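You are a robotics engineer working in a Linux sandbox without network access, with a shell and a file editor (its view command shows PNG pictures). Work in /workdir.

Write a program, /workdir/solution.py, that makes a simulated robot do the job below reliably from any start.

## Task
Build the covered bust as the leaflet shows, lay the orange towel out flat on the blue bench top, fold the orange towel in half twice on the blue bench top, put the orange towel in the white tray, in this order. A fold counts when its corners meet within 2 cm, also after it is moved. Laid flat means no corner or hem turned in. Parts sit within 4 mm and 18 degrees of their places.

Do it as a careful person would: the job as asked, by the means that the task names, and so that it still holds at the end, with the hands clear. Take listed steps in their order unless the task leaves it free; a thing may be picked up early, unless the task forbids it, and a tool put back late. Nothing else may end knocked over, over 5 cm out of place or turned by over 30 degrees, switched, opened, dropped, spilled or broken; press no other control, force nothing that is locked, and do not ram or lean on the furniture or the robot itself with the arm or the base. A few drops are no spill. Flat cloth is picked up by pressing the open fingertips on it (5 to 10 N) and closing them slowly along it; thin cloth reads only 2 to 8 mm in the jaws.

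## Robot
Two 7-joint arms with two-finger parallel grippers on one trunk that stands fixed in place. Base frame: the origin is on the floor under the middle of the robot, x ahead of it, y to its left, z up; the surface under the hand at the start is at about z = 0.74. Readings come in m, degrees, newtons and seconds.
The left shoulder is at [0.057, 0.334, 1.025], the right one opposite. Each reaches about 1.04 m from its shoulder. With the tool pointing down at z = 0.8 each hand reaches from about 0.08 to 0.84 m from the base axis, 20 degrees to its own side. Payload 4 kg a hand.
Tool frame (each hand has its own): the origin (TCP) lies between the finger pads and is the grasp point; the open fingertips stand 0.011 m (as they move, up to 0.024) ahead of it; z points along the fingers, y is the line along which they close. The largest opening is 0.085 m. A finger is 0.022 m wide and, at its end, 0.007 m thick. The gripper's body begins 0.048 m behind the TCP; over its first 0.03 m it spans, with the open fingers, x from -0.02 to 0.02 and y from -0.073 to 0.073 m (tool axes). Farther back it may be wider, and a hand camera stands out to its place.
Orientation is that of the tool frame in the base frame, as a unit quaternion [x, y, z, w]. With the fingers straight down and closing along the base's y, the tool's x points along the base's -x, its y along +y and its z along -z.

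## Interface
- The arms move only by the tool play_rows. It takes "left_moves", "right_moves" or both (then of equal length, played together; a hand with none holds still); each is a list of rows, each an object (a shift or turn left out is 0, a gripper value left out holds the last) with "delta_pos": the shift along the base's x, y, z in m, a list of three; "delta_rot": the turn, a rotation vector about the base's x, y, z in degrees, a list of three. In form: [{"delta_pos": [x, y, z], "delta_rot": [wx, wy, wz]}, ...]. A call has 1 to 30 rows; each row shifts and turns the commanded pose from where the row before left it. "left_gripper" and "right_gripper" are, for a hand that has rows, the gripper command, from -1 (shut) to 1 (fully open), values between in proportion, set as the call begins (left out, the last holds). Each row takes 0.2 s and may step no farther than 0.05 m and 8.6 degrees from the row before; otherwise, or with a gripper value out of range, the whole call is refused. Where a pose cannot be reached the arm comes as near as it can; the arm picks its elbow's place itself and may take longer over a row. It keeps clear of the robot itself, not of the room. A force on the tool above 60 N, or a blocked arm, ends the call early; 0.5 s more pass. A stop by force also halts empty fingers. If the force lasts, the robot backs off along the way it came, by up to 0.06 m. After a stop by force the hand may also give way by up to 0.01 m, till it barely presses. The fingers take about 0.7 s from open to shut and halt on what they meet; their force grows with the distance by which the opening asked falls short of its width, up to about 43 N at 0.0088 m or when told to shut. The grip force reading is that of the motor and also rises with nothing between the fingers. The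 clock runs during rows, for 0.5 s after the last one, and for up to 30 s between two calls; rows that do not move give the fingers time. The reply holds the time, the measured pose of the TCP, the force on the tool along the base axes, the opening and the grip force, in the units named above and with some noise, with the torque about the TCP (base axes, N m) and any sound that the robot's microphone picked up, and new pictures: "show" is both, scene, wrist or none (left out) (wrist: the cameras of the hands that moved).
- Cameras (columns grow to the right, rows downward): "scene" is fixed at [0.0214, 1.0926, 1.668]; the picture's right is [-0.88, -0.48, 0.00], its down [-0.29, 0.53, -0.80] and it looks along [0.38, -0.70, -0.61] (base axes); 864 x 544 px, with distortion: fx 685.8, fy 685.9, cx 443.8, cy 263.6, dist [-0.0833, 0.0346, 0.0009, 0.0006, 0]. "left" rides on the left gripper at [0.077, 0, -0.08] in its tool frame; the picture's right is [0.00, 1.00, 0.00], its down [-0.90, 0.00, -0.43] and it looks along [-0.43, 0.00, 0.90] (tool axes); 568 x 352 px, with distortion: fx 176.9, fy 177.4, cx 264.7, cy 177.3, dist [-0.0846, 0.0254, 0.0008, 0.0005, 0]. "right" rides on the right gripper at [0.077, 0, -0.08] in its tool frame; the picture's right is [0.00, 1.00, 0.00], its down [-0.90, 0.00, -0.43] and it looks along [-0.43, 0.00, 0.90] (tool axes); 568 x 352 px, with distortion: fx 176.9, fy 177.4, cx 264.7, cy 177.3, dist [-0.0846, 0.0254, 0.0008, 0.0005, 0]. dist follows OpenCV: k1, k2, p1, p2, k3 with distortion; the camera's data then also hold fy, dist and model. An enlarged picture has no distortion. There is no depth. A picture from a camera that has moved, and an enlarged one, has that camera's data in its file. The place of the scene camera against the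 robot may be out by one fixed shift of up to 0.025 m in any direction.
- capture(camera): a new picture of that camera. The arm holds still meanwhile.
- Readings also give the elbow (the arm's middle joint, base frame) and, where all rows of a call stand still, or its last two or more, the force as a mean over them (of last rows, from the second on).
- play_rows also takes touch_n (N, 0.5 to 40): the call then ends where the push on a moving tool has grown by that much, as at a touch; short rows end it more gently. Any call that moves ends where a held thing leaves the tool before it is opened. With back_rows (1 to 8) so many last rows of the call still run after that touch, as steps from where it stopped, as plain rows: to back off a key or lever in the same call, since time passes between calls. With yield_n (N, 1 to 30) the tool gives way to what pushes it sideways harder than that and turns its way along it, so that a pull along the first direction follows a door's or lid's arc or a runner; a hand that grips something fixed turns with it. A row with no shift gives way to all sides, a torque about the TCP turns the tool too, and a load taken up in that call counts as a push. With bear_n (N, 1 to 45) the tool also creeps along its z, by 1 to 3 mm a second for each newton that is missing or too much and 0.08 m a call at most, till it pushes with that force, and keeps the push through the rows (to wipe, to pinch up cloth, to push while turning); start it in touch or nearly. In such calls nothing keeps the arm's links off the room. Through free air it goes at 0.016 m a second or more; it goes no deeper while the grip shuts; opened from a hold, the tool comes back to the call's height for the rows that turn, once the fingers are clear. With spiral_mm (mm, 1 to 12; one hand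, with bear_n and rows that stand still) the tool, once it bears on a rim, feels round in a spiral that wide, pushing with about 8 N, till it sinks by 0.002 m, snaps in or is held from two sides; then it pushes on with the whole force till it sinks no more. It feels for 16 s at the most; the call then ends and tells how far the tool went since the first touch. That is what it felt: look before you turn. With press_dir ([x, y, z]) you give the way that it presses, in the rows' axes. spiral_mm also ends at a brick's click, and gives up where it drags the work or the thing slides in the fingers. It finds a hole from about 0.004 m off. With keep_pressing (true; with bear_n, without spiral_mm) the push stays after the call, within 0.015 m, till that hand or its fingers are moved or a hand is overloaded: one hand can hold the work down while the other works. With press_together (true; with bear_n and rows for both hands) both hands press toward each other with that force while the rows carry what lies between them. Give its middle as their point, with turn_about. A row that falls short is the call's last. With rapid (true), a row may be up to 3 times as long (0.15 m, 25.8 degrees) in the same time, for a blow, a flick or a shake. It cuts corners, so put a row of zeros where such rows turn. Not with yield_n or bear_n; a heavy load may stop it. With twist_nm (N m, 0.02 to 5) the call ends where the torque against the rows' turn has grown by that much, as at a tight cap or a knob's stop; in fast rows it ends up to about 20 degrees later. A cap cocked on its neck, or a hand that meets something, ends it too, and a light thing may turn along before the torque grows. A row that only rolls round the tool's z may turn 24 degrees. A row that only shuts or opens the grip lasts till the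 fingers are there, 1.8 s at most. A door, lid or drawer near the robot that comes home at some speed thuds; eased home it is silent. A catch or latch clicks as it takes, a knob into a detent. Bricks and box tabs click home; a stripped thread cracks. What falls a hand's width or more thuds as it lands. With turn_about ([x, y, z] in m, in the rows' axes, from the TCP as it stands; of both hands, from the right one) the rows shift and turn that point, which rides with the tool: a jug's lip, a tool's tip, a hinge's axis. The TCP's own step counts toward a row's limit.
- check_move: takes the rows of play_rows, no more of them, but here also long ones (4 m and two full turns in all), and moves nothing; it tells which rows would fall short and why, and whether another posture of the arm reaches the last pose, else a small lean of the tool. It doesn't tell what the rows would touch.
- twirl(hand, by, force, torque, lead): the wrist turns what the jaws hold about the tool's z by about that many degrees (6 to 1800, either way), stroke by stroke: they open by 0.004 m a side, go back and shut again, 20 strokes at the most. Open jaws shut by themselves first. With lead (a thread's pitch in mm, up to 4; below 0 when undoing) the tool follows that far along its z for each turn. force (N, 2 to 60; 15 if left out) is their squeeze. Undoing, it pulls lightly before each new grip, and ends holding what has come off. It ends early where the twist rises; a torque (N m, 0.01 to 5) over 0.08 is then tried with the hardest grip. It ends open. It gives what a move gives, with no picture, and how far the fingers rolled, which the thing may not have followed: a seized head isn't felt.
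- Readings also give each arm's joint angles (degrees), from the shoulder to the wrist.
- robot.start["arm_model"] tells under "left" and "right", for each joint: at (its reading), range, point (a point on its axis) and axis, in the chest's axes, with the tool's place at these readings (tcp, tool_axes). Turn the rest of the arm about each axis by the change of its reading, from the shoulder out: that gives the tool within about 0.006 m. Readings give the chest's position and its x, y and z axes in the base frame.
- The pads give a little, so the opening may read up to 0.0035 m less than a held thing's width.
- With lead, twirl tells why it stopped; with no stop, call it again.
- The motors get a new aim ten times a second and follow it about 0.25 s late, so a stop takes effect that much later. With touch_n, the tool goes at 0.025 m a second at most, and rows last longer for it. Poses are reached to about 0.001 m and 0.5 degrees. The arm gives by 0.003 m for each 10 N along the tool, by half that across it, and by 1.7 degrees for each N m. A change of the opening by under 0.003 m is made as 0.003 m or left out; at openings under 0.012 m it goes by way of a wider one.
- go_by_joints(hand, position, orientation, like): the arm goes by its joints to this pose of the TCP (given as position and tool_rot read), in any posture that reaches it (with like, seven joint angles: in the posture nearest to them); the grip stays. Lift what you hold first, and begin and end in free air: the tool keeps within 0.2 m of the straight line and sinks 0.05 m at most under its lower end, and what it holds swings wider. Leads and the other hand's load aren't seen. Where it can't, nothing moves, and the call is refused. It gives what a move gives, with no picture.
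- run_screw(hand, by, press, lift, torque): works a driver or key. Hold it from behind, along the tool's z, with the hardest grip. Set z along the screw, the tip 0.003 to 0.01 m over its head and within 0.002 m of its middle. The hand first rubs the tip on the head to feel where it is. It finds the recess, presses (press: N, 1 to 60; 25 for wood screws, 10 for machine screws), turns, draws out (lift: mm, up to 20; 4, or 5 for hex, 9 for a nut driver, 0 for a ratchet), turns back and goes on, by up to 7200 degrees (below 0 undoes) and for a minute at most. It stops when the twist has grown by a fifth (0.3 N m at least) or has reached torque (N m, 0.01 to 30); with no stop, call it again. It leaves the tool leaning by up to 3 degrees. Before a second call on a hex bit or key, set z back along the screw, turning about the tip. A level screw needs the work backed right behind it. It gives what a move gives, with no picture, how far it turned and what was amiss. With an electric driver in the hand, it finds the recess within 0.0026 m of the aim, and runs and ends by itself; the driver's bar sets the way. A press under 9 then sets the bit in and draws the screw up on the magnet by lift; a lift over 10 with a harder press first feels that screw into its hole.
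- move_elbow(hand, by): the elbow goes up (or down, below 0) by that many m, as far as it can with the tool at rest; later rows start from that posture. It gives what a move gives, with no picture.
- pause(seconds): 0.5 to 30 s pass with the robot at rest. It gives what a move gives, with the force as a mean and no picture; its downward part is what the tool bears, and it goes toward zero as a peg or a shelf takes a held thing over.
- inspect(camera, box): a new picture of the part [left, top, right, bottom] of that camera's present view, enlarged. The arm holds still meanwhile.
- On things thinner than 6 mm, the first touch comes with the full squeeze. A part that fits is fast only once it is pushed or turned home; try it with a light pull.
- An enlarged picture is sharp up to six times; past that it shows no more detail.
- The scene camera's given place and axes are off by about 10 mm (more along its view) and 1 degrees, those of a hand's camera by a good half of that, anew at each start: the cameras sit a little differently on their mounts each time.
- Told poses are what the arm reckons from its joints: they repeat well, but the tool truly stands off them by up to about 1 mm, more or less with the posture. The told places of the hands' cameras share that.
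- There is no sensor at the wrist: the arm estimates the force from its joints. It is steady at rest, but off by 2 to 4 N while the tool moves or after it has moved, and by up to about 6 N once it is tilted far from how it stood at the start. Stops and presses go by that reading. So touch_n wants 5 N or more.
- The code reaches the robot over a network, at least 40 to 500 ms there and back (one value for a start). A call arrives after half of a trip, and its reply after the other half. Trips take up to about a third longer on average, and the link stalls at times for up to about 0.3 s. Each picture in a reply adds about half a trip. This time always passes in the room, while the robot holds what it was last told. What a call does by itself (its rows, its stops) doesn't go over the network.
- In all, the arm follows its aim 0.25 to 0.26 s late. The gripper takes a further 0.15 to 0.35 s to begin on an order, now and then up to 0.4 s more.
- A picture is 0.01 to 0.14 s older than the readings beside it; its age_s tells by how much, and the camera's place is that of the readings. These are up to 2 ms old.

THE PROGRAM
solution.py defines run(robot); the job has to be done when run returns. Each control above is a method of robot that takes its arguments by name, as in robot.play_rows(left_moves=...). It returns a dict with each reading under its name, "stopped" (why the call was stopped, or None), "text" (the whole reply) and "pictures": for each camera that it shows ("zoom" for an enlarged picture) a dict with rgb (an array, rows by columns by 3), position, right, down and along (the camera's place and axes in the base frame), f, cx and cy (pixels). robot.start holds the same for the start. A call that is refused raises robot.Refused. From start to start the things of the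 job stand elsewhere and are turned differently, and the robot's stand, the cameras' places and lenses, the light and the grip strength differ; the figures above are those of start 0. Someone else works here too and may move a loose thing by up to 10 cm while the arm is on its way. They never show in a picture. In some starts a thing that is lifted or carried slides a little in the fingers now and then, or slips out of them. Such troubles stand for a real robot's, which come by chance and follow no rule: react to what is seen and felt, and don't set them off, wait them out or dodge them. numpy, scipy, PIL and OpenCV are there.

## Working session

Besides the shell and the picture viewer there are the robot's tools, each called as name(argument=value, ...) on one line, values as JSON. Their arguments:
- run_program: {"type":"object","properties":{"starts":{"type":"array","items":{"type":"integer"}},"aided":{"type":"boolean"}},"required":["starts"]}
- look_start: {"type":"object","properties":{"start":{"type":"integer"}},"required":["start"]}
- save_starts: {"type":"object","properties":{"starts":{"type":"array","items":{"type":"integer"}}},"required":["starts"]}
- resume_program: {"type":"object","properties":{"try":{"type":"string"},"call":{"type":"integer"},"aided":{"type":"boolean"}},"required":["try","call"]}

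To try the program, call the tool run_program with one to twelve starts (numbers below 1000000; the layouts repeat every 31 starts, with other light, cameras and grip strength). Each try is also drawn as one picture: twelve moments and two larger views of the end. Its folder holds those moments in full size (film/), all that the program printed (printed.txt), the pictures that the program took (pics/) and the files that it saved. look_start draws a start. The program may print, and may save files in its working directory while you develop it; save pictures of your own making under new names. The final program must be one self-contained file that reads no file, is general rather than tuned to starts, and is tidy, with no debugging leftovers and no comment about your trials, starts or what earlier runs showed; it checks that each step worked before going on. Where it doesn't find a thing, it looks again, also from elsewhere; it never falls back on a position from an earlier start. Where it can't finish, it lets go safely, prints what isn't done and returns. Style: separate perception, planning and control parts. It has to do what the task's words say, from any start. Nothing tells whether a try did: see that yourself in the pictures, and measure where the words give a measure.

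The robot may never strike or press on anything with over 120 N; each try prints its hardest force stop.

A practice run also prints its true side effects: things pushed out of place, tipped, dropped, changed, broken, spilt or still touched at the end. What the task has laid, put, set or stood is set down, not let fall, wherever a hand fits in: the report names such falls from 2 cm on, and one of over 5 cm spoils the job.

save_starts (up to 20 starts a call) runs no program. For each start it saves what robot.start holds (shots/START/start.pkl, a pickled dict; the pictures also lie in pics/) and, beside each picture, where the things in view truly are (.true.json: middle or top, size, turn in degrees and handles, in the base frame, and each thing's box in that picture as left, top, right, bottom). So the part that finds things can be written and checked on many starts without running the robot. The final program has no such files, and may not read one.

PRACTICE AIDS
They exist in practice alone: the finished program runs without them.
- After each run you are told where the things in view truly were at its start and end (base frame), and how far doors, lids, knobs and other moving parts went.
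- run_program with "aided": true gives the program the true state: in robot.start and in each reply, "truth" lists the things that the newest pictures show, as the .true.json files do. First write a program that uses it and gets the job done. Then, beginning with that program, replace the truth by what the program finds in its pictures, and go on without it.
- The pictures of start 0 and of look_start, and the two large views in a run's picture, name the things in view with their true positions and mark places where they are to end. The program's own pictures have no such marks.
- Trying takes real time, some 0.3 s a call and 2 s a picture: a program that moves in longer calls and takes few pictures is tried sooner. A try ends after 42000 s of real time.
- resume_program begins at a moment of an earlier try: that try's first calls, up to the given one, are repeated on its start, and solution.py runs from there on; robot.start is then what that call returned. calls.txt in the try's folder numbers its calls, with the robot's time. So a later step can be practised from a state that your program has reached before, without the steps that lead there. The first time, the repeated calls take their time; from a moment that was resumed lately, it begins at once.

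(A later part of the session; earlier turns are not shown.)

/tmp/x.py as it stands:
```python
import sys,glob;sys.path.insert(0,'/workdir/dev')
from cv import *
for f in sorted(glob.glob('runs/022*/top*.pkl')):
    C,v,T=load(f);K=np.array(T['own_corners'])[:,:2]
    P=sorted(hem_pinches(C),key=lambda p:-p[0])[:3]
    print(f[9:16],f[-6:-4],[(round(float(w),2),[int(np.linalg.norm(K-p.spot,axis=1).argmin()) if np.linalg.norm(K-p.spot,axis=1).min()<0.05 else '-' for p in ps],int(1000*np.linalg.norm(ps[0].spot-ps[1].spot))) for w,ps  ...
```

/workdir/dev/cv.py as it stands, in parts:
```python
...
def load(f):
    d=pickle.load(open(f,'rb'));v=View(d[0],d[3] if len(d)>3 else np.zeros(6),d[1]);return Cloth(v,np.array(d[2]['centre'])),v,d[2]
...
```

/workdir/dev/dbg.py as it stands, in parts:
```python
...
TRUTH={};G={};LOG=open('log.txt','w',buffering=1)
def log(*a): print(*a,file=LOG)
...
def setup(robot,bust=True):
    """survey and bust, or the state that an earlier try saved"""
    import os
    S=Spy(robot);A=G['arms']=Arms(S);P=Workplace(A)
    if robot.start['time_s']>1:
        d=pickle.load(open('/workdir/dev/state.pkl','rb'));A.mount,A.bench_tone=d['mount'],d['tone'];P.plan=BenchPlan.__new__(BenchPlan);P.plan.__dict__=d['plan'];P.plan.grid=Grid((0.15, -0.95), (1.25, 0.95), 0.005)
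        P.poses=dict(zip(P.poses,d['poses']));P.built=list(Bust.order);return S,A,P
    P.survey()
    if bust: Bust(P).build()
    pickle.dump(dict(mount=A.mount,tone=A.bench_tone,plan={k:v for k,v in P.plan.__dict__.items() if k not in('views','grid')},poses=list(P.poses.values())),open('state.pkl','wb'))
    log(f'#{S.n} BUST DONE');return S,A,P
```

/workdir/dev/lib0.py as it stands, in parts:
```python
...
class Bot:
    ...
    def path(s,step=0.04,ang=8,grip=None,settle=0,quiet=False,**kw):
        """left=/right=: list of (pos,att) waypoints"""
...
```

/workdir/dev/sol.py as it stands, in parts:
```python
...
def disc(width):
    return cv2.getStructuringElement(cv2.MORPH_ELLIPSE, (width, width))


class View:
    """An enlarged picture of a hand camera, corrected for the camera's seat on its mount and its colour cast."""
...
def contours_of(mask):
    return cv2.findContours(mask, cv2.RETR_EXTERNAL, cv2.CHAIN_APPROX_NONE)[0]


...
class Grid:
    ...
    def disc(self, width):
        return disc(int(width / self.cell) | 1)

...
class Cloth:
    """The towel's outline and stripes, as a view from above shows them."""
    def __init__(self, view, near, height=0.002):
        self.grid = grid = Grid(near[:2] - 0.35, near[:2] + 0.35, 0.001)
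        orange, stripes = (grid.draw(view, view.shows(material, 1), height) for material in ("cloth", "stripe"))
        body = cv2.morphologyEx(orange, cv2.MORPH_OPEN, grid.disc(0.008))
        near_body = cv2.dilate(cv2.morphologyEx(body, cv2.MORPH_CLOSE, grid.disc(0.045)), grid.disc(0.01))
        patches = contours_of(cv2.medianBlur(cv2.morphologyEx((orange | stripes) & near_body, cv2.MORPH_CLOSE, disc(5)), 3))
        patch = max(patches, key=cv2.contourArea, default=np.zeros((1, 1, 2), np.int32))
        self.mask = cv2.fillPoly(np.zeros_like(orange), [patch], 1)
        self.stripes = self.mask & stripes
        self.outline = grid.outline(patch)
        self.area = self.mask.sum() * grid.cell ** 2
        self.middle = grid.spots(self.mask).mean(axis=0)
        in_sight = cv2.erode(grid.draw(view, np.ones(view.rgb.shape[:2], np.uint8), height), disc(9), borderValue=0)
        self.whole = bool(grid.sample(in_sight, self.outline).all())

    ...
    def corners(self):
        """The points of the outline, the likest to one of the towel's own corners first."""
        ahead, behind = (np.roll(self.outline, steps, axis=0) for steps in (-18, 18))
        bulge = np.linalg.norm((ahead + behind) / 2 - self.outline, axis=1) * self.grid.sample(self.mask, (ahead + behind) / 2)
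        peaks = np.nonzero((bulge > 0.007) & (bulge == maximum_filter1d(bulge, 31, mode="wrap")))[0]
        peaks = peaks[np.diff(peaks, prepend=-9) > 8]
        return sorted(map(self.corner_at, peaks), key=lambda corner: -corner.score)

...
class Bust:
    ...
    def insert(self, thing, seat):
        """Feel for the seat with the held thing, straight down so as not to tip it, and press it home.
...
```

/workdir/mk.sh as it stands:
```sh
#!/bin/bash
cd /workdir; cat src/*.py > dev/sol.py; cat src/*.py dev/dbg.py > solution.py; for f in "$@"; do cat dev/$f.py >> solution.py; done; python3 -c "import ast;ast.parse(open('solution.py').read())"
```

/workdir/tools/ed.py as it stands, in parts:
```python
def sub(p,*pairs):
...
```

```bash
cd /workdir && cat src/70_towel.py; cat dev/x.py; cat tools/tlog.sh
```

```text
# ======================================================================================
# Job: the towel
# ======================================================================================


class Towel:
    """Lays the towel out flat, folds it twice and puts it in the tray."""

    def __init__(self, place):
        self.place, self.arms = place, place.arms
        self.site = find_site(place.plan, place.obstacles())
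        self.near = np.array([self.site.front + 0.22, self.site.middle])
        self.held_side, self.smoothed = None, set()
        debug(f'site {self.site[:2]}')

    def fold_and_stow(self):
        """Each step is checked; where one has gone wrong, the towel is laid out anew."""
        for _ in range(ROUNDS):
            cloth = self.fold(first_fold, self.spread(), 0.004)
            debug(f'FOLD1 {cloth.lies_halved()}')
            if cloth.lies_halved():
                cloth = self.fold(second_fold, cloth, 0.008)
                debug(f'FOLD2 {cloth.lies_quartered()}')
                if cloth.lies_quartered() and self.stow():
                    return
        raise Trouble("the towel could not be folded neatly and put in the tray")

    def view_from_above(self, spot, distance=0.45):
        """A view straight down on the spot, with the other hand out of the way."""
        arms, target = self.arms, at_height(spot, 0)
        hand = "left" if spot[1] > 0 else "right"
        outward = unit((target - SHOULDER[hand])[:2])
        goals = [viewpoint(target, np.r_[SIDE[hand] * 180, [10, 0] + lean * outward], distance, 10) for lean in range(0, 45, 5)]
        goal = {**HOME, hand: next((goal for goal in goals if reachable(hand, *goal)), goals[-1])}
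        arms.follow({each: [leaned_to_reach(each, np.r_[arms.position(each)[:2], max(arms.position(each)[2], 1.0)],
                                            arms.attitude(each)), goal[each]] for each in SIDE}, opening=FULL_OPENING, rest=1)
        return arms.look(hand, target, 0.48 * distance)

    def see(self, height=0.002):
        """The towel, whose outline is taken to lie so high over the bench."""
        for distance in (0.45, 0.45, 0.55, 0.45):
            view = self.view_from_above(self.near, distance)
            cloth = Cloth(view, self.near, height)
            debug_view(view, cloth)
            if cloth.area > 0.006:
                self.near = (cloth.outline.min(axis=0) + cloth.outline.max(axis=0)) / 2
                if cloth.whole:
                    return cloth
            else:
                self.place.survey(SURVEY[:3])
                if self.place.plan.towel.any():
                    self.near = np.median(self.place.plan.grid.spots(self.place.plan.towel), axis=0)
        if cloth.area <= 0.006:
            raise Trouble("the towel was not found")
        return cloth

    def holding(self, hands):
        return all(0.0008 < self.arms.width(hand) < 0.02 for hand in hands)

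    def come_down(self, cloth, holds):
        """Bring the open fingers to the cloth. False, with the hands still clear, if it has been moved meanwhile."""
        arms, paths = self.arms, approaches(holds)
        hand, (pinch, _) = next(iter(holds.items()))
        for idle in SIDE.keys() - holds.keys():
            arms.go(idle, *HOME[idle])
        if not arms.follow({hand: path[:2] for hand, path in paths.items()}, opening=pinch.opening, rest=1):
            debug('hover short')
            arms.go_home()
            return False
        if not cloth.still_at(arms.look(hand, at_height(pinch.spot, 0), 0.06), pinch.spot):
            debug('towel moved')
            return False
        return arms.follow({hand: path[2:] for hand, path in paths.items()}, step=0.014)

    def take(self, cloth, holds):
        """Pinch the towel. False, with the fingers open again, if it was not caught."""
        arms = self.arms
        if not self.come_down(cloth, holds):
            return False
        arms.pinch({hand: pinch for hand, (pinch, _) in holds.items()})
        debug(f'pinched {[(hand, holds[hand][1][1], round(1000 * arms.width(hand), 1)) for hand in holds]}')
        if all(arms.width(hand) > 0.0014 for hand in holds):
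            return True
        self.let_go(holds)
        return False

    def let_go(self, hands, outward=(0, 0)):
        """Open so that the inner fingers stay, stroke the pinched fold outward as far as there is room, and rise."""
        arms, opening, outward = self.arms, 0.024, np.array(outward)
        starts = {hand: arms.waypoint(hand) for hand in hands}
        stroke = next((length for length in np.arange(STROKE, 0, -0.005) if all(
            clearance(shifted(start, length * outward), hand_balls(opening), self.site.columns) > 0.005 for start in starts.values())), 0)
        arms.follow({hand: [shifted(start, min(opening / 2, stroke) * outward)] for hand, start in starts.items()},
                    step=0.008, opening=opening, rest=2)
        arms.follow({hand: [raised(shifted(start, stroke * outward), by) for by in (0, 0.06)] for hand, start in starts.items()},
                    step=0.009)

    def trail(self, hand, middle):
        """Hang the towel from the hand and lay it across the bench. The other hand goes out of the way first."""
        arms = self.arms
        for idle in SIDE.keys() - {hand}:
            arms.follow({idle: [raised(arms.waypoint(idle), 0.06), HOME[idle]]}, opening=PINCH_OPENING)
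        done = arms.follow({hand: trailing_path(hand, arms.waypoint(hand), middle, self.site)}, step=0.022, turn=6)
        debug(f'trailed {hand} {done} {arms.width(hand)}')
        self.near = arms.position(hand)[:2] - [0, SIDE[hand] * 0.2 * done]
        self.held_side, self.smoothed = None, set()
        self.let_go([hand], (0, SIDE[hand]))

    def give_up_hold(self):
        """Lay down whatever the hands still hold."""
        holder = max(SIDE, key=lambda hand: self.holding([hand]))
        debug(f'give up {[self.arms.width(hand) for hand in SIDE]}')
        if self.holding([holder]):
            self.trail(holder, self.arms.position(holder)[:2])

    def stretch(self):
        """Draw the hands apart until the cloth between them is taut. Returns the span just short of that."""
        arms, step = self.arms, 0.008
        arms.grip(SIDE, 0, rest=3)
        slack = arms.tension()
        while self.holding(SIDE):
            span = np.linalg.norm(arms.position("left") - arms.position("right"))
            if span > 1.04 * TOWEL_LENGTH or arms.tension() - slack > 5:
                debug(f'stretched {span:.3f}')
                return span - step
            arms.follow({hand: [shifted(arms.waypoint(hand), [0, side * step / 2])] for hand, side in SIDE.items()}, rest=2)
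        return np.inf

    def lay(self, span, inward, short):
        """Lay the sheet that hangs between the hands, with its long side across the bench."""
        arms, site = self.arms, self.site
        paths, outward, self.held_side = forward_paths(site, span, arms.yaw), (1, 0), 2
        for sideways, way in sideways_paths(site, span, arms.yaw, inward) if short and span < 0.8 * TOWEL_LENGTH else ():
            if arms.can_follow(sideways):
                paths, outward, self.held_side = sideways, (0, way), 2 + way
                break
        done = arms.follow(paths, step=0.022, turn=6)
        debug(f'laid inward {inward} outward {outward} {done}')
        if done:
            self.let_go(SIDE, outward)
            self.near, self.smoothed = np.array([site.front + 0.18, site.middle]), set()
        return done

    def lay_by_hem(self, cloth, pinches, short):
        """Take the towel at both ends of a hem and lay it. False if the arms cannot do that."""
        arms = self.arms
        for holds, paths in islice(two_hand_holds(pinches, self.site), 20):
            if arms.can_follow({hand: path[::3] + paths[hand] for hand, path in approaches(holds).items()}):
                break
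        else:
            return False
        if self.take(cloth, holds):
            span = self.stretch() if arms.follow(paths, step=0.025, turn=6) else np.inf
            pinch, (_, attitude) = holds["left"]
            if not (span < TOWEL_LENGTH and self.lay(span, turned(pinch.inward, arms.yaw["left"] - attitude[0]), short)):
                self.give_up_hold()
        return True

    def lay_by_corner(self, cloth):
        """Hang the towel from one hand and lay it, so that its corners come to show."""
        for holds in one_hand_holds(cloth, self.site)[:12]:
            if self.arms.can_follow(approaches(holds)):
                if self.take(cloth, holds):
                    self.trail(*holds, cloth.middle)
                return

    def smooth(self, cloth):
        """Drag the open towel so that a hem or corner that lies under it rolls out. False if no such drag is left."""
        side, drags = smoothing_drag(cloth, self.site, self.held_side, self.smoothed) or (None, None)
        if side is None or len(self.smoothed) >= 3:
            return False
        holds = {hand: (Pinch(start[0][:2], opening=0.012), start) for hand, (start, _) in drags.items()}
        if self.come_down(cloth, holds):
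            self.arms.drag({hand: shift for hand, (_, shift) in drags.items()}, 0.012)
            self.arms.follow({hand: [raised(self.arms.waypoint(hand), 0.05)] for hand in drags}, step=0.02)
            self.smoothed.add(side)
            debug(f'dragged from side {side} {[1000 * shift for _, shift in drags.values()]}')
        return True

    def spread(self):
        """Lay the towel out flat: by a hem where its ends show, else by one corner first. Returns how it lies."""
        poor_lays = 0
        for _ in range(TRIES):
            cloth = self.see()
            if cloth.lies_flat():
                debug('FLAT')
                return cloth
            if cloth.lies_open() and self.smooth(cloth):
                continue
            poor_lays = 0 if cloth.lies_open() else poor_lays + 1
            pairs = [pair for pair in (long_side_pinches if cloth.lies_open() else hem_pinches)(cloth)
                     if pair[0] > 0.15 and poor_lays < 4 and all(on_the_bench(pinch, self.site) for pinch in pair[1])]
            pairs.sort(key=lambda pair: 0.5 * (pair[1][0].spot[0] + pair[1][1].spot[0]) - pair[0])
            debug(f'pairs {[(round(float(odds), 2), np.round(1000 * np.r_[p[0].spot, p[1].spot]).astype(int).tolist(), int(s)) for odds, p, s in pairs[:2]]}')
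            if not any(self.lay_by_hem(cloth, pinches, short) for _, pinches, short in pairs):
                self.lay_by_corner(cloth)
                poor_lays = 0
        raise Trouble("the towel could not be laid out flat")

    def fold(self, planner, cloth, height):
        """Make the fold that the planner plans. Returns how the towel lies then."""
        arms, fold = self.arms, planner(cloth, self.site)
        if self.take(cloth, fold.holds):
            if arms.follow(fold.hoist, step=0.02, turn=6, rest=2) and arms.follow(fold.lay, step=0.015):
                self.let_go(SIDE, (1, 0))
                self.near = np.array([self.site.front + 0.13, self.site.middle])
            else:
                self.give_up_hold()
        self.held_side, self.smoothed = None, set()
        return self.see(height)

    def stow(self):
        """Draw the folded towel into the tray by its crease. False if it does not end there as neat as it was."""
        arms, plan = self.arms, self.place.plan
        self.find_tray()
        cloth = self.see(0.008)
        holds, path = stowing(cloth, plan.tray, self.site)
        if self.come_down(cloth, holds):
            for opening in (0.04, 0.02, 0):
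                arms.grip(holds, opening, rest=2)
            debug(f'regrasp {arms.width("right")}')
            if self.holding(holds) and arms.follow(path, step=0.015):
                self.near = plan.tray[:2]
            self.let_go(holds, unit(path["right"][-1][0] - path["right"][0][0])[:2])
        cloth = self.see(0.012)
        debug(f'STOW {cloth.lies_quartered()} {plan.tray_holds(cloth.outline)}')
        return cloth.lies_quartered() and plan.tray_holds(cloth.outline)

    def find_tray(self):
        plan = self.place.plan
        if plan.tray is None or not plan.find_tray([self.view_from_above(plan.tray[:2])], 0.03):
            debug('tray not seen')
            self.place.survey()
        if self.place.plan.tray is None:
            raise Trouble("the tray was not found")
        debug(f'tray {self.place.plan.tray * [1000, 1000, 1]} {TRUTH["white tray"]["centre"]}')
        self.site = self.site._replace(columns=self.place.obstacles())


_n=[0]
def save(im,tag):
    im=np.ascontiguousarray(im);cv2.putText(im,tag,(5,20),0,0.55,(255,255,0),1)
    _n[0]+=1;cv2.imwrite(f'x{_n[0]:02d}.png',im[...,::-1])
def tc():
    t=TRUTH['orange towel'];return f"{np.round(1000*(np.array(t['own_corners'])-[0,0,.74])).astype(int).tolist()} open {t['lies_open']} top {1000*(t['top_z']-.74):.0f}"
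def scene(A,tag='',p=None,r=45,h='left'):
    S=A.robot;p=A.position(h)+A.rotation(h).apply([0,0,0.02]) if p is None else p;L=S.start['pictures']['scene'];x=p-L['position']
    u=np.array([x@L['right'],x@L['down']])/(x@L['along'])*L['f']+[L['cx'],L['cy']]
    im=S.inspect(camera='scene',box=[int(max(u[0]-r,0)),int(max(u[1]-r,0)),int(min(u[0]+r,864)),int(min(u[1]+r,544))])['pictures']['zoom']['rgb']
    save(cv2.resize(np.ascontiguousarray(im[:,160:704]),(330,330),interpolation=cv2.INTER_AREA),tag);log(f'#{S.n} {tag} {tc()} w {A.width("left")*1000:.1f} {A.width("right")*1000:.1f}')
def wrist(A,h,tag,r=0.04):
    v=A.look(h,A.position(h)+A.rotation(h).apply([0,0,0.02]),r);save(cv2.resize(v.rgb[:,108:460],(330,330)),tag);log(f'#{A.robot.n} {tag} {tc()} w {A.width("left")*1000:.1f} {A.width("right")*1000:.1f}')
def lr(spots):
    s=sorted(spots,key=lambda p:-p[1]);return dict(zip(SIDE,s))
def drag(A,spots,shifts,force=5,rows=8):
    w={h:hand_over(h,spots[h],0,SIDE[h]*90) for h in spots}
    A.follow({h:[leaned_to_reach(h,*raised(w[h],0.1)),raised(w[h],0.03)] for h in w},opening=0.012)
    A.follow({h:[raised(w[h],0.006)] for h in w},step=0.012)
    A.grip(spots,0.012,rest=4,bear_n=force,press_dir=[0,0,-1])
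    A.reading=A.robot.play_rows(**{h+'_moves':[{'delta_pos':[*(np.array(shifts[h])/rows).tolist(),0]}]*rows for h in spots},bear_n=force,press_dir=[0,0,-1])
    log('dragged',[(1000*(A.position(h)-w[h][0]),A.force(h)) for h in w])
    A.follow({h:[raised(A.waypoint(h),0.05)] for h in w},step=0.02)
def corners(T):
    c=T.see();q,_=c.quadrilateral();o=q[np.argsort(q[:,0])];return c,lr(o[:2]),lr(o[2:])
def variant():
    f='/workdir/dev/variant.txt';v=int(open(f).read());open(f,'w').write(str(v+1));log('VARIANT',v);return v
def gather(A,ws,opening,force=7,steps=4):
    A.follow({h:[leaned_to_reach(h,*raised(w,0.12)),raised(w,0.04)] for h,w in ws.items()},opening=opening)
    A.follow({h:[raised(w,0.008)] for h,w in ws.items()},step=0.014)
    A.grip(ws,opening,rest=5,bear_n=force,press_dir=[0,0,-1])
    for s in range(1,steps+1): A.grip(ws,opening*(1-s/steps),rest=2,bear_n=force,press_dir=[0,0,-1])
def release(A,hs,out,opening=0.024):
    o=np.r_[out,0]
    A.follow({h:[(A.position(h)+o*opening/2,None)] for h in hs},step=0.008,opening=opening,rest=2)
    A.follow({h:[(A.position(h)+o*0.03+z*UP,None) for z in(0,0.05)] for h in hs},step=0.008)
def fold1(A,T):
    c,N,F=corners(T)
    M={h:(N[h]+F[h])/2 for h in SIDE};u=unit(M['left']-M['right']);span=np.linalg.norm(M['left']-M['right'])-0.034
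    ws={h:hand_over(h,M[h]-SIDE[h]*0.017*u,0,heading(u)-90+SIDE[h]*90) for h in SIDE}
    gather(A,ws,0.05)
    A.follow({h:[raised(ws[h],0.16)] for h in SIDE},step=0.02)
    f,m=T.site
    def play(*c,**k): return A.follow({h:[hand_over(h,np.array([f+a,m+SIDE[h]*span/2]),z,SIDE[h]*90) for a,z in c] for h in SIDE},**k)
    play((-0.045,0.16),(-0.045,0.05),step=0.02,rest=2);scene(A,'edge',r=100)
    play((0.02,0.025),(0.13,0.02),(0.16,0.008),step=0.015)
    release(A,SIDE,[1,0])
    T.near=np.array([f+0.12,m]);T.see();log(f'#{A.robot.n} FOLD1',tc())
def fold2(A,T,force=8,op=0.05):
    c,N,F=corners(T);f,m=T.site
    mid=(sum(N.values())+sum(F.values()))/4;u=unit(N['left']+F['left']-N['right']-F['right']);v=turned(u,-90)
    span=0.11;sg={'left':-1,'right':1};ws={}
    for h,s in sg.items():
        spot=mid+s*v*span/2
        ws[h]=fingertips_at(spot,unwound(h,at_height(spot,0),np.r_[heading(v)+180,v*(32 if s<0 else 0)]))
    swing=-90-heading(v)
    def turnp(sh,z,x): return {h:fingertips_at(x+turned(sg[h]*v*span/2,sh*swing),np.r_[ws[h][1][0]+sh*swing,(1-sh)*turned(ws[h][1][1:],sh*swing)+sh*np.array([0,-SIDE[h]*(24 if sg[h]<0 else 6)])],z) for h in SIDE}
    P_=[turnp(0,0.22,mid),turnp(.5,0.22,mid),turnp(1,0.22,mid)]
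    gather(A,ws,op,force);wrist(A,'left','pinched2',0.06);wrist(A,'right','pinched2',0.06)
    log(A.follow({h:[p[h] for p in P_] for h in SIDE},step=0.02,turn=6))
    def play(*c,**k): return A.follow({h:[turnp(1,z,np.array([f+a,m]))[h] for a,z in c] for h in SIDE},**k)
    scene(A,'up2',r=90,p=A.position('right')-0.1*UP)
    log(play((-0.045,0.22),(-0.045,0.06),step=0.02,rest=2));scene(A,'edge2',r=90,p=A.position('right')-0.1*UP)
    log(play((0.02,0.03),(0.19,0.025),(0.22,0.012),step=0.015));wrist(A,'right','end2',0.09)
    release(A,SIDE,[1,0],0.03);T.near=np.array([f+0.13,m]);T.see();log(f'#{A.robot.n} FOLD2',tc())
def tipoff(o): return np.interp(o,[0,0.02,0.04,0.06,0.085],[0.0238,0.0232,0.0215,0.018,0.011])
def stow(A,T,v):
    c,N,F=corners(T);f,m=T.site;h='right';tray=T.place.plan.tray
    e,near=(F['left']+F['right'])/2,(N['left']+N['right'])/2;inw=unit(near-e)
    o,leans,force=[(0.072,(4,4,5,7,10,12,12),7),(0.05,(6,7,9,13,16,16),7),(0.08,(3,3,3,3,3,3,3),10)][v];d=o-0.006
    yaw=heading(inw)%360-270;n=len(leans)-1
    def pose(k,z=0.004):
        op=o*(1-k/n);att=np.r_[yaw,leans[k]*inw];R=tool_rotation(att);y=R.apply([0,1,0]);y*=np.sign(y[:2]@inw)
        return at_height(e+d*inw,z)-y*op/2-R.apply(UP)*tipoff(op),att
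    A.follow({h:[raised(pose(0),0.12),raised(pose(0),0.04)]},opening=o);A.follow({h:[raised(pose(0),0.006)]},step=0.014)
    pr=dict(bear_n=force,press_dir=[0,0,-1]);A.grip([h],o,rest=5,**pr);log('z',1000*(A.position(h)-pose(0)[0]),A.reading['right_torque'])
    for k in range(1,n+1):
        dp=pose(k)[0]-pose(k-1)[0];dr=(tool_rotation(pose(k)[1])*tool_rotation(pose(k-1)[1]).inv()).as_rotvec(degrees=True)
        A.reading=A.robot.play_rows(right_moves=[{'delta_pos':[dp[0],dp[1],0],'delta_rot':dr.tolist()},{'delta_pos':[0,0,0]}],right_gripper=gripper_command(o*(1-k/n)),**pr)
        if k in(n//2,n): wrist(A,h,f'k{k}',0.09);log('z',1000*(A.position(h)-pose(k)[0]),A.reading['right_torque'])
    A.follow({h:[hand_over(h,e+a*inw,z,yaw) for a,z in((d+0.005,0.05),(d+0.03,0.11),(0.15,0.2))]},step=0.02);scene(A,'up3',r=90,p=A.position(h)-0.1*UP)
    def play(*c,**k): return A.follow({h:[hand_over(h,np.array([a,tray[1]+0.003]),z,-90) for a,z in c]},**k)
    L=0.1875-d;t=tray[0];play((f-0.04,0.2),(f-0.04,L-0.02),step=0.02,turn=6,rest=2);scene(A,'hang',r=90,p=A.position(h)-0.08*UP)
    play((f+0.04,0.08),(t+0.0,0.055),(t+0.095-d,0.015),step=0.012);wrist(A,h,'end3',0.09)
    A.follow({h:[(A.position(h)+[0.03,0,0],None)]},step=0.008,opening=0.06,rest=2);A.follow({h:[raised(A.waypoint(h),0.06)]},step=0.01)
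    T.near=tray[:2];T.see();log(f'#{A.robot.n} STOW',tc(),TRUTH['white tray']['centre'])
def stow2(A,T,v,crease=None):
    c,N,F=corners(T);log('STANDING',tc());f,m=T.site;h='right';tray=T.place.plan.tray
    e,near=(F['left']+F['right'])/2,(N['left']+N['right'])/2;inw=unit(near-e);yaw=heading(inw)%360-270
    log('edge',1000*e,1000*crease)
    w=hand_over(h,crease,0,yaw)
    A.follow({h:[raised(w,0.12),raised(w,0.06)]},opening=0.06);wrist(A,h,'above',0.1);A.follow({h:[raised(w,0.006)]},step=0.014)
    for o in(0.04,0.02,0): A.grip([h],o,rest=2)
    wrist(A,h,'regrasp',0.09);t=tray[0]
    if v==0:
        A.follow({h:[hand_over(h,crease+a*inw,z,yaw) for a,z in((0.005,0.05),(0.04,0.12),(0.12,0.2))]},step=0.02);scene(A,'up3',r=90,p=A.position(h)-0.1*UP)
        def play(*c,**k): return A.follow({h:[hand_over(h,np.array([a,tray[1]+0.003]),z,-90) for a,z in c]},**k)
        play((f-0.04,0.2),(f-0.04,0.12),step=0.02,turn=6,rest=2)
        play((f+0.04,0.07),(t+0.0,0.05),(t+0.075,0.015),step=0.012);out=[1,0]
    else:
        end=np.array([t,tray[1]-0.078]);L=np.linalg.norm(end-crease);way=unit(end-crease);th0=wrap(heading(-inw)-heading(way));P=[]
        for s in np.linspace(0,L,15)[1:]:
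            p=crease+way*s;th=2*np.degrees(np.arctan(np.tan(np.radians(th0/2))*np.exp(-s/0.11)))
            z=np.interp(p[1]-tray[1],[-0.078,0,0.06,0.15,0.2],[0.016,0.035,0.05,0.05,0.02])
            P.append(hand_over(h,p,z,heading(way)+th-90))
        A.follow({h:P[:8]},step=0.015);scene(A,'rim',r=90,p=A.position(h)-0.03*UP);A.follow({h:P[8:]},step=0.015);out=[0,-1]
    wrist(A,h,'end3',0.09);o=np.r_[out,0]
    A.follow({h:[(A.position(h)+o*0.008,None)]},step=0.008,opening=0.02,rest=2);A.follow({h:[(A.position(h)+o*0.012+0.03*UP,None),(A.position(h)+o*0.012+0.07*UP,None)]},step=0.01)
    T.near=tray[:2];T.see();log(f'#{A.robot.n} STOW',tc(),TRUTH['white tray']['centre'])
#!/bin/bash
# towel part of the logs: tlog.sh RUN starts...
r=$1;shift;for s in "$@"; do echo "== $s"; f=/workdir/runs/${r}_start$s/log.txt; (grep -q "BUST DONE" $f && sed -n '/BUST DONE/,$p' $f || cat $f) | sed 's/| w .*//; s/array//g; s/np.float64//g; s/  */ /g; s/-0\. /0 /g; s/whole True //' | sed "${KEEP:+;}$([ -z "$KEEP" ] && echo 's/ \[\[.*\]\] open/ open/')" | grep -v "pairs \[\]\| site " | cut -c1-${W:-170}; done
```

```bash
cd /workdir && cat tools/ed.py; W=200 KEEP=1 tools/tlog.sh 042 9 12 | cut -c1-220
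```

```text
def sub(p,*pairs):
    p='/workdir/'+p;s=open(p).read()
    for a,b in pairs:
        if isinstance(a,tuple): i=s.index(a[0]);j=s.index(a[1],i) if a[1] else len(s);s=s[:i]+b+s[j:]
        else:
            assert a in s,a
            s=s.replace(a,b)
    open(p,'w').write(s)
== 9
#132 BUST DONE
#137 t196 VIEW1 [[608, -66, 1], [750, -51, 11], [694, -164, 19], [528, -199, 1]] open 0.33 top 59 area 0.33 misfit 24 sides [151.7 201.1 164. 232.5]
#147 t210 pinched [('right', ([-250.9, 0 , 0. ]), 2.2)] 
#151 t226 trailed right True 0.0022 
#155 t234 VIEW2 [[442, 29, 1], [529, 33, 14], [636, -83, 3], [544, -247, 1]] open 0.56 top 36 area 0.56 misfit 44 sides [128. 390.3 246.4 292. ]
#166 t249 pinched [('right', ([-71., 0., -0.]), 5.9)] 
#170 t265 trailed right True 0.0037 
#174 t272 VIEW3 [[580, -89, 1], [533, -289, 1], [549, -91, 1], [502, -14, 1]] open 0.39 top 41 area 0.40 misfit 40 sides [189.1 294.7 90.2 321.4]
#184 t286 pinched [('right', ([-254.9, 0 , 0. ]), 3.3)] 
#188 t302 trailed right True 0.0033 
#192 t309 VIEW4 [[508, 32, 1], [591, -8, 4], [557, -186, 1], [491, -217, 1]] open 0.43 top 46 area 0.44 misfit 54 sides [177.9 282.8 149. 351.6]
#192 t309 pairs [(0.36, [625, -12, 574, -232], 0), (0.27, [541, 8, 508, -123], 0)] 
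#202 t325 pinched [('left', ([257.6, 0 , 0 ]), 3.0), ('right', ([-116.6, 0 , 0 ]), 2.2)] 
#206 t333 stretched 0.239 
#208 t341 laid inward [-1. 0.] outward (1, 0) True 
#213 t351 VIEW5 [[549, 28, 1], [638, 18, 7], [654, -259, 1], [616, -183, 19]] open 0.49 top 43 area 0.49 misfit 19 sides [174.7 269.1 169.8 332.5]
#213 t351 pairs [(0.33, [586, 13, 607, -215], 0), (0.35, [687, 23, 695, -170], 0)] 
#222 t365 pinched [('left', ([94., -0., 0.]), 2.2), ('right', ([-262.4, 0 , 0. ]), 3.3)] 
#225 t371 stretched 0.234 
#227 t379 laid inward [ 1. -0.] outward (1, 0) True 
#231 t387 VIEW6 [[729, 29, 16], [473, 39, 7], [456, -206, 1], [696, -170, 1]] open 0.76 top 25 area 0.77 misfit 14 sides [276. 313.6 273.6 265.7]
#231 t387 pairs [(0.45, [725, -3, 474, 6], 1), (0.22, [502, 30, 494, -211], 0)] 
#241 t403 pinched [('left', ([9.7, 0. , 0. ]), 1.9), ('right', ([-7.6, 7.9, -1.1]), 2.2)] 
#244 t410 stretched 0.251 
#247 t420 laid inward [-0.2 -1. ] outward (0, 1) True 
#252 t432 VIEW7 [[717, 124, 2], [467, 125, 16], [439, -221, 2], [708, -243, 7]] open 0.97 top 18 area 0.97 misfit 14 sides [275.1 358.4 274. 370.5]
#259 t444 dragged from side 3 [([ -1.6, -39. ])] 
#261 t448 VIEW8 [[719, 93, 2], [469, 96, 16], [435, -264, 1], [706, -275, 7]] open 0.99 top 18 area 0.99 misfit 17 sides [272.9 375.6 271.5 370.7]
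#267 t460 dragged from side 2 [([-34.8, 5.5]), ([-35.1, -2.5])] 
#269 t464 VIEW9 [[689, 91, 3], [435, 96, 16], [400, -262, 1], [672, -273, 7]] open 0.99 top 16 area 1.00 misfit 21 sides [279. 378.3 274.3 365.8]
#275 t476 dragged from side 0 [([44.5, 1.7]), ([44.1, -6.3])] 
#277 t480 VIEW10 [[733, 93, 2], [477, 95, 16], [441, -261, 1], [715, -278, 6]] open 1.0 top 16 area 1.00 misfit 19 sides [276. 373.5 274.6 372.4]
#277 t480 pairs [(0.77, [501, 73, 481, -248], 0), (0.91, [684, -263, 698, 81], 0)] 
#286 t494 pinched [('left', ([87., 0., 0.]), 1.9), ('right', ([-273., 0., 0.]), 2.2)] 
#291 t503 stretched 0.346 
 STOP 511.3 stopped in row 6 (left hand): the held thing left the tool
#293 t511 laid inward [ 1. -0.] outward (1, 0) False 
#293 t511 give up [0.0, 0.0022] 
#297 t530 trailed right True 0.0022 
#301 t537 VIEW11 [[524, 150, 1], [479, 12, 25], [558, -277, 2], [583, -94, 2]] open 0.45 top 39 area 0.45 misfit 55 sides [233.6 355.8 202.3 338. ]
#301 t537 pairs [(0.24, [528, -257, 560, -126], 1)] 
#311 t554 pinched [('left', ([258.7, 0 , 0 ]), 2.2), ('right', ([-281. , 1.5, 7.9]), 7.8)] 
#315 t561 stretched 0.151 
#318 t571 laid inward [-1. 0.1] outward (0, 1) True 
#323 t582 VIEW12 [[521, -196, 1], [563, -174, 2], [636, 131, 1], [542, 170, 1]] open 0.59 top 36 area 0.59 misfit 20 sides [179.3 385.5 173.1 315.1]
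#323 t582 pairs [(0.32, [613, 120, 574, -101], 0), (0.17, [462, -175, 508, 169], 0)] 
#332 t595 pinched [('left', ([77.8, 0. , 0. ]), 10.0), ('right', ([-283.1, 0. , 0. ]), 2.2)] 
#335 t602 stretched 0.230 
#337 t610 laid inward [-1. 0.] outward (1, 0) True 
#341 t618 VIEW13 [[440, -270, 1], [624, -215, 2], [707, 35, 1], [484, 60, 5]] open 0.82 top 17 area 0.84 misfit 73 sides [241.6 336.4 265.7 372.7]
#341 t618 pairs [(0.87, [518, 43, 478, -265], 0), (0.36, [518, 43, 494, -188], 0)] 
#350 t631 pinched [('left', ([81.2, 0. , 0. ]), 2.2), ('right', ([-281.4, 0. , 0. ]), 3.0)] 
#356 t640 stretched 0.341 
#358 t649 laid inward [1. 0.] outward (1, 0) True 
#362 t657 VIEW14 [[744, -256, 11], [477, -284, 6], [467, 84, 11], [733, 89, 12]] open 0.97 top 23 area 0.98 misfit 8 sides [276.4 377.8 268.9 363.2]
#368 t668 dragged from side 2 [([-35.1, 3. ]), ([-34.9, -5. ])] 
the towel could not be laid out flat
== 12
#142 BUST DONE
#147 t268 VIEW1 [[512, 22, 1], [629, 66, 13], [609, -52, 49], [476, -150, 1]] open 0.32 top 55 area 0.32 misfit 27 sides [109.1 250.5 187.7 219.4]
#147 t268 pairs [(0.25, [512, -131, 501, 12], 0), (0.25, [488, -110, 621, -103], 1)] 
#163 t292 pinched [('left', ([172.4, 7.9, -1.1]), 2.5), ('right', ([ 3.3, 16. , 0.9]), 2.5)] 
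#166 t301 stretched 0.131 
#169 t311 laid inward [-1. 0.1] outward (0, 1) False 
#169 t311 give up [0.0036, 0.0029] 
#173 t331 trailed left True 0.0029 
#177 t339 VIEW2 [[433, -96, 2], [367, -70, 1], [514, 204, 1], [447, 135, 9]] open 0.51 top 31 area 0.51 misfit 29 sides [121.4 388. 191.9 329.9]
#177 t339 pairs [(0.32, [403, -69, 467, 88], 0)] 
#186 t356 pinched [('left', ([248.2, 0 , 0 ]), 2.9), ('right', ([-111.3, 0 , 0 ]), 2.9)] 
#189 t363 stretched 0.176 
#191 t372 laid inward [-1. 0.] outward (1, 0) True 
#196 t384 VIEW3 [[626, -127, 1], [386, -126, 9], [358, 213, 7], [514, 28, 18]] open 0.75 top 20 area 0.76 misfit 25 sides [320.6 373. 253.3 216.9]
#196 t384 pairs [(0.89, [397, 207, 422, -116], 0), (0.58, [399, -91, 633, -89], 1)] 
#205 t403 pinched [('left', ([100.5, 0 , 0. ]), 2.9), ('right', ([-266.9, 0 , 0. ]), 2.9)] 
#212 t418 stretched 0.361 
#214 t427 laid inward [ 1. -0.] outward (1, 0) True 
#218 t436 VIEW4 [[368, -224, 10], [635, -219, 14], [637, 154, 8], [364, 143, 17]] open 0.98 top 17 area 1.01 misfit 4 sides [276. 374.5 276. 376.2]
#218 t436 FLAT 
#226 t459 pinched [('left', ([90., 0., 0.]), 2.9), ('right', ([-90., 0., 0.]), 2.9)] 
#232 t479 VIEW5 [[370, -220, 12], [370, -216, 1], [374, 161, 1], [371, 146, 19]] open 0.51 top 19 PAIRS 24 area 0.51 misfit 6 sides [135.6 378.2 139.8 375.3]
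#232 t479 FOLD1 True 
#240 t499 pinched [('left', ([179.7, 32. , -0.2]), 4.4), ('right', ([-180.3, 0. , 0. ]), 3.2)] 
#247 t525 VIEW6 [[376, 49, 13], [368, 37, 6], [367, 38, 2], [382, 48, 1]] open 0.26 top 29 SPREAD 18 area 0.26 misfit 10 sides [197.1 141.2 189.1 138. ]
#247 t525 FOLD2 True 
#249 t529 tray [ 512.5 -367.5 0. ] [0.51, -0.37, 0.755] 
#251 t532 VIEW7 [[376, 49, 13], [368, 37, 6], [367, 38, 2], [382, 48, 1]] open 0.26 top 29 SPREAD 18 area 0.26 misfit 8 sides [196.2 139.8 188.8 138. ]
#258 t547 regrasp 0.004 
#264 t564 VIEW8 [[580, -274, 18], [578, -275, 9], [579, -274, 7], [584, -283, 5]] open 0.27 top 20 SPREAD 16 area 0.29 misfit 6 sides [145.9 197.8 147.2 201.3]
#264 t564 STOW True True 
DONE
```

```bash
cd /workdir && ls runs/042_start9 runs/042_start9/pics | head -50; cat runs/042_start9/pics/$(ls runs/042_start9/pics | grep left | grep json | head -1); ls runs | tail -20; df -h /workdir | tail -1; cat dev/cv.py dev/cz.py
```

```text
runs/042_start9:
calls.txt
film
film.png
log.txt
pics
printed.txt
solution.py
state.pkl
top01.pkl
top02.pkl
top03.pkl
top04.pkl
top05.pkl
top06.pkl
top07.pkl
top08.pkl
top09.pkl
top10.pkl
top11.pkl
top12.pkl
top13.pkl
top14.pkl

runs/042_start9/pics:
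000_left.json
000_left.png
000_right.json
000_right.png
000_scene.json
000_scene.png
007_zoom.json
007_zoom.png
008_zoom.json
008_zoom.png
009_zoom.json
009_zoom.png
010_zoom.json
010_zoom.png
011_zoom.json
011_zoom.png
012_zoom.json
012_zoom.png
013_zoom.json
013_zoom.png
014_zoom.json
014_zoom.png
017_zoom.json
017_zoom.png
018_zoom.json
{"position": [0.4334, 0.322, 1.0869], "right": [0.0012, 1.0, -0.0005], "down": [0.9016, -0.0009, 0.4326], "along": [0.4326, -0.0009, -0.9016], "f": 176.9, "cx": 264.7, "cy": 177.3, "fy": 177.4, "dist": [-0.0846, 0.0254, 0.0008, 0.0005, 0], "model": "radial", "age_s": 0.041}035_start3
036_start3
037_start3
038_start3
039_start3
040_start3
041_start3
042_start1
042_start10
042_start12
042_start2
042_start4
042_start5
042_start6
042_start9
043_start6
044_start6
045_start6
046_start6
047_start6
/dev/vda        252G  4.5G   77G   6% /
"""offline: corner detector on saved top views. usage: cv.py cols scale pkl..."""
import sys,pickle;sys.path.insert(0,'/workdir/dev')
from sol import *
def render(C,v,T,tag,half=0.25):
    c=(C.outline.min(0)+C.outline.max(0))/2;g=Grid(c-half,c+half,0.001)
    im=np.ascontiguousarray(g.draw(v,v.rgb,0.002)[::-1,::-1]);px=lambda k:(int((c[1]+half-k[1])*1000),int((c[0]+half-k[0])*1000))
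    for i,k in enumerate(T['own_corners']): cv2.circle(im,px(k),4,(0,255,0),1)
    for k in C.corners:
        if k.score>0.08:
            for j in(0,1): cv2.line(im,px(k.tip),px(k.tip+0.03*k.hems[j]),(255,255,255) if j==k.striped else(0,255,255),1)
            cv2.putText(im,f'{k.score:.2f}',px(k.tip),0,0.6,(255,255,0),2)
    cv2.putText(im,f"{tag} {T['lies_open']} {C.area/.10275:.2f} {'' if C.whole else 'CUT'} {'FLAT' if C.lies_flat() else ''}",(5,20),0,0.6,(255,255,0),1)
    return im
def load(f):
    d=pickle.load(open(f,'rb'));v=View(d[0],d[3] if len(d)>3 else np.zeros(6),d[1]);return Cloth(v,np.array(d[2]['centre'])),v,d[2]
if __name__=='__main__':
    ims=[render(*load(f),f.split('/')[-2][4:].replace('start','s')+f[-6:-4].rjust(3)) for f in sys.argv[3:]];n=int(sys.argv[1])
    ims+=[ims[0]*0]*(-len(ims)%n);im=np.vstack([np.hstack(ims[i:i+n]) for i in range(0,len(ims),n)])
    cv2.imwrite('/workdir/view/a.png',cv2.resize(im,None,fx=float(sys.argv[2]),fy=float(sys.argv[2]),interpolation=cv2.INTER_AREA)[...,::-1])
"""zoom on the 4 true corners: cz.py pkl..."""
import sys;sys.path.insert(0,'/workdir/dev')
from cv import *
rows=[]
for f in sys.argv[1:]:
    C,v,T=load(f);row=[];K=np.array(T['own_corners'])
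    for b in C.box.corners:
        k=K[np.linalg.norm(K[:,:2]-b,axis=1).argmin()];c=b+0.015*np.sign(C.middle-b);g=Grid(c-0.035,c+0.035,0.00037)
        im=np.ascontiguousarray(g.draw(v,v.rgb,0.002)[::-1,::-1]);px=lambda p:(int((c[1]+.035-p[1])/.00037),int((c[0]+.035-p[0])/.00037))
        cv2.circle(im,px(v.on_level(v.project(k),0.002)),3,(0,255,0),1);cv2.circle(im,px(b),2,(255,255,255),1)
        cv2.putText(im,f"z{1000*(k[2]-.74):.0f} "+(f.split('/')[-2][9:]+'/'+f[-6:-4]+f" t{1000*(T['top_z']-.74):.0f}" if not row else ''),(3,14),0,0.5,(255,255,0),1);row.append(im[:188,:188])
    rows.append(np.hstack(row))
rows+=[rows[0]*0]*(len(rows)%2)
cv2.imwrite('/workdir/view/a.png',np.vstack([np.hstack(rows[i:i+2]) for i in range(0,len(rows),2)])[...,::-1])
```

```bash
cd /workdir && python3 - <<'E'
import sys;sys.path.insert(0,'tools')
from ed import sub
sub('dev/dbg.py',("        d=pickle.load(open('/workdir/dev/state.pkl','rb'));",
"""        import glob
        for f in sorted(glob.glob('/workdir/runs/*/state.pkl'))[::-1]:
            d=pickle.load(open(f,'rb'))
            if np.linalg.norm(d['poses'][0][:2]-TRUTH['bust stand']['centre'][:2])<0.004: break
        log('state',f)
        """))
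sub('src/30_cloth.py',(("        near_body = cv2.dilate","        patch = max("),
"""        orange &= cv2.dilate(cv2.morphologyEx(body, cv2.MORPH_CLOSE, grid.disc(0.045)), grid.disc(0.01))
        banded = orange | stripes & cv2.morphologyEx(orange, cv2.MORPH_CLOSE, grid.disc(0.09))
        patches = contours_of(cv2.medianBlur(cv2.morphologyEx(banded, cv2.MORPH_CLOSE, disc(5)), 3))
"""))
E
cp dev/sol.py dev/sol_old.py; cat > dev/t12.py <<'E'
import sys,glob,pickle;sys.path.insert(0,'/workdir/dev')
import numpy as np, sol, sol_old
for f in sorted(glob.glob('/workdir/runs/042_*/top*.pkl')):
    d=pickle.load(open(f,'rb'));T=d[2];o=[]
    for m in (sol_old,sol):
        v=m.View(d[0],d[3],d[1]);C=m.Cloth(v,np.array(T['centre']));q,mf=C.quadrilateral
        o.append((C.area/.10275,mf*1000,np.linalg.norm(q-np.roll(q,1,0),axis=1)*1000,C.corners[0].score if C.corners else 0,sum(c.score for c in C.corners)))
    if abs(o[0][0]-o[1][0])>0.004 or abs(o[0][4]-o[1][4])>0.25 or abs(o[0][1]-o[1][1])>2: print(f[18:],T['lies_open'],*[f"| {a:.3f} {b:.0f} {c.round()} {d:.2f} {e:.2f}" for a,b,c,d,e in o])
E
./mk.sh d1; python3 dev/t12.py
```

```text
start1/top02.pkl 0.6 | 0.601 60 [120. 436. 301. 274.] 0.88 2.13 | 0.600 62 [120. 438. 303. 273.] 0.88 2.05
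start1/top03.pkl 0.83 | 0.788 17 [271. 316. 263. 291.] 0.92 1.75 | 0.776 11 [271. 312. 263. 285.] 0.90 1.76
start1/top05.pkl 0.99 | 0.992 7 [270. 374. 272. 374.] 0.82 2.75 | 0.989 4 [269. 374. 272. 374.] 0.98 3.25
start10/top01.pkl 0.33 | 0.321 44 [182. 146. 202. 251.] 0.96 2.40 | 0.319 41 [173. 158. 197. 240.] 0.95 2.30
start10/top02.pkl 0.45 | 0.448 46 [306. 196. 208. 189.] 0.97 4.13 | 0.447 48 [307. 197. 207. 189.] 0.97 4.11
start10/top03.pkl 0.51 | 0.505 22 [107. 368. 236. 362.] 0.91 2.28 | 0.502 22 [107. 366. 235. 362.] 0.91 1.97
start12/top01.pkl 0.32 | 0.321 27 [109. 250. 188. 219.] 0.86 2.26 | 0.320 28 [113. 249. 186. 220.] 0.87 1.99
start12/top08.pkl 0.27 | 0.300 6 [150. 203. 150. 206.] 0.72 1.29 | 0.268 3 [141. 192. 140. 196.] 0.95 1.96
start2/top01.pkl 0.32 | 0.324 inf [120. 246. 269. 446.] 0.92 2.36 | 0.321 inf [ 60. 244. 257. 380.] 0.92 3.11
start2/top02.pkl 0.62 | 0.617 75 [157. 402. 300. 373.] 0.94 2.93 | 0.616 77 [143. 410. 301. 359.] 0.94 2.93
start2/top05.pkl 1.0 | 1.001 10 [275. 376. 275. 369.] 0.97 3.09 | 0.999 10 [275. 376. 275. 369.] 0.98 3.43
start2/top10.pkl 0.26 | 0.290 5 [149. 198. 148. 199.] 0.42 0.73 | 0.265 3 [140. 193. 138. 194.] 0.92 1.86
start4/top02.pkl 0.52 | 0.519 41 [192. 279. 310. 169.] 0.99 3.74 | 0.518 42 [192. 281. 310. 168.] 0.99 2.85
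start4/top05.pkl 1.0 | 1.020 10 [277. 384. 276. 371.] 0.90 3.44 | 1.016 6 [277. 380. 275. 373.] 0.90 3.46
start4/top06.pkl 1.0 | 1.017 11 [274. 382. 276. 374.] 0.96 3.58 | 1.011 7 [273. 378. 276. 376.] 0.97 3.49
start4/top09.pkl 1.0 | 1.005 9 [275. 377. 269. 375.] 0.86 2.74 | 1.001 5 [274. 377. 269. 375.] 0.83 3.11
start4/top10.pkl 0.99 | 1.004 6 [274. 377. 270. 375.] 0.94 3.33 | 1.003 4 [274. 377. 270. 375.] 0.96 3.66
start4/top14.pkl 0.26 | 0.291 5 [151. 203. 148. 197.] 0.75 1.47 | 0.265 3 [142. 192. 138. 193.] 0.90 1.89
start5/top05.pkl 0.98 | 0.980 25 [283. 378. 256. 374.] 0.95 1.80 | 0.971 25 [280. 377. 253. 374.] 0.95 2.77
start5/top07.pkl 0.4 | 0.393 150 [317. 211. 239. 696.] 0.92 1.74 | 0.392 inf [ 208. 1134.  677.  557.] 0.92 1.68
start5/top08.pkl 0.6 | 0.587 45 [149. 247. 344. 303.] 0.61 1.12 | 0.580 47 [152. 255. 339. 297.] 0.61 0.97
start5/top09.pkl 0.64 | 0.644 45 [188. 378. 197. 373.] 0.87 2.17 | 0.644 49 [190. 379. 197. 374.] 0.87 2.16
start9/top02.pkl 0.56 | 0.559 45 [128. 390. 246. 292.] 0.52 0.94 | 0.555 51 [129. 396. 250. 286.] 0.52 0.90
start9/top03.pkl 0.39 | 0.399 40 [189. 296.  90. 321.] 0.29 0.57 | 0.399 41 [191. 297.  89. 320.] 0.33 0.88
start9/top08.pkl 0.99 | 0.989 16 [272. 376. 271. 371.] 0.87 2.50 | 0.987 16 [272. 376. 271. 371.] 0.87 3.04
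start9/top09.pkl 0.99 | 1.002 21 [279. 378. 274. 366.] 0.85 1.95 | 0.999 21 [279. 377. 273. 366.] 0.85 2.50
start9/top12.pkl 0.59 | 0.591 20 [179. 386. 173. 315.] 0.83 1.86 | 0.591 19 [179. 380. 170. 323.] 0.83 2.17
```

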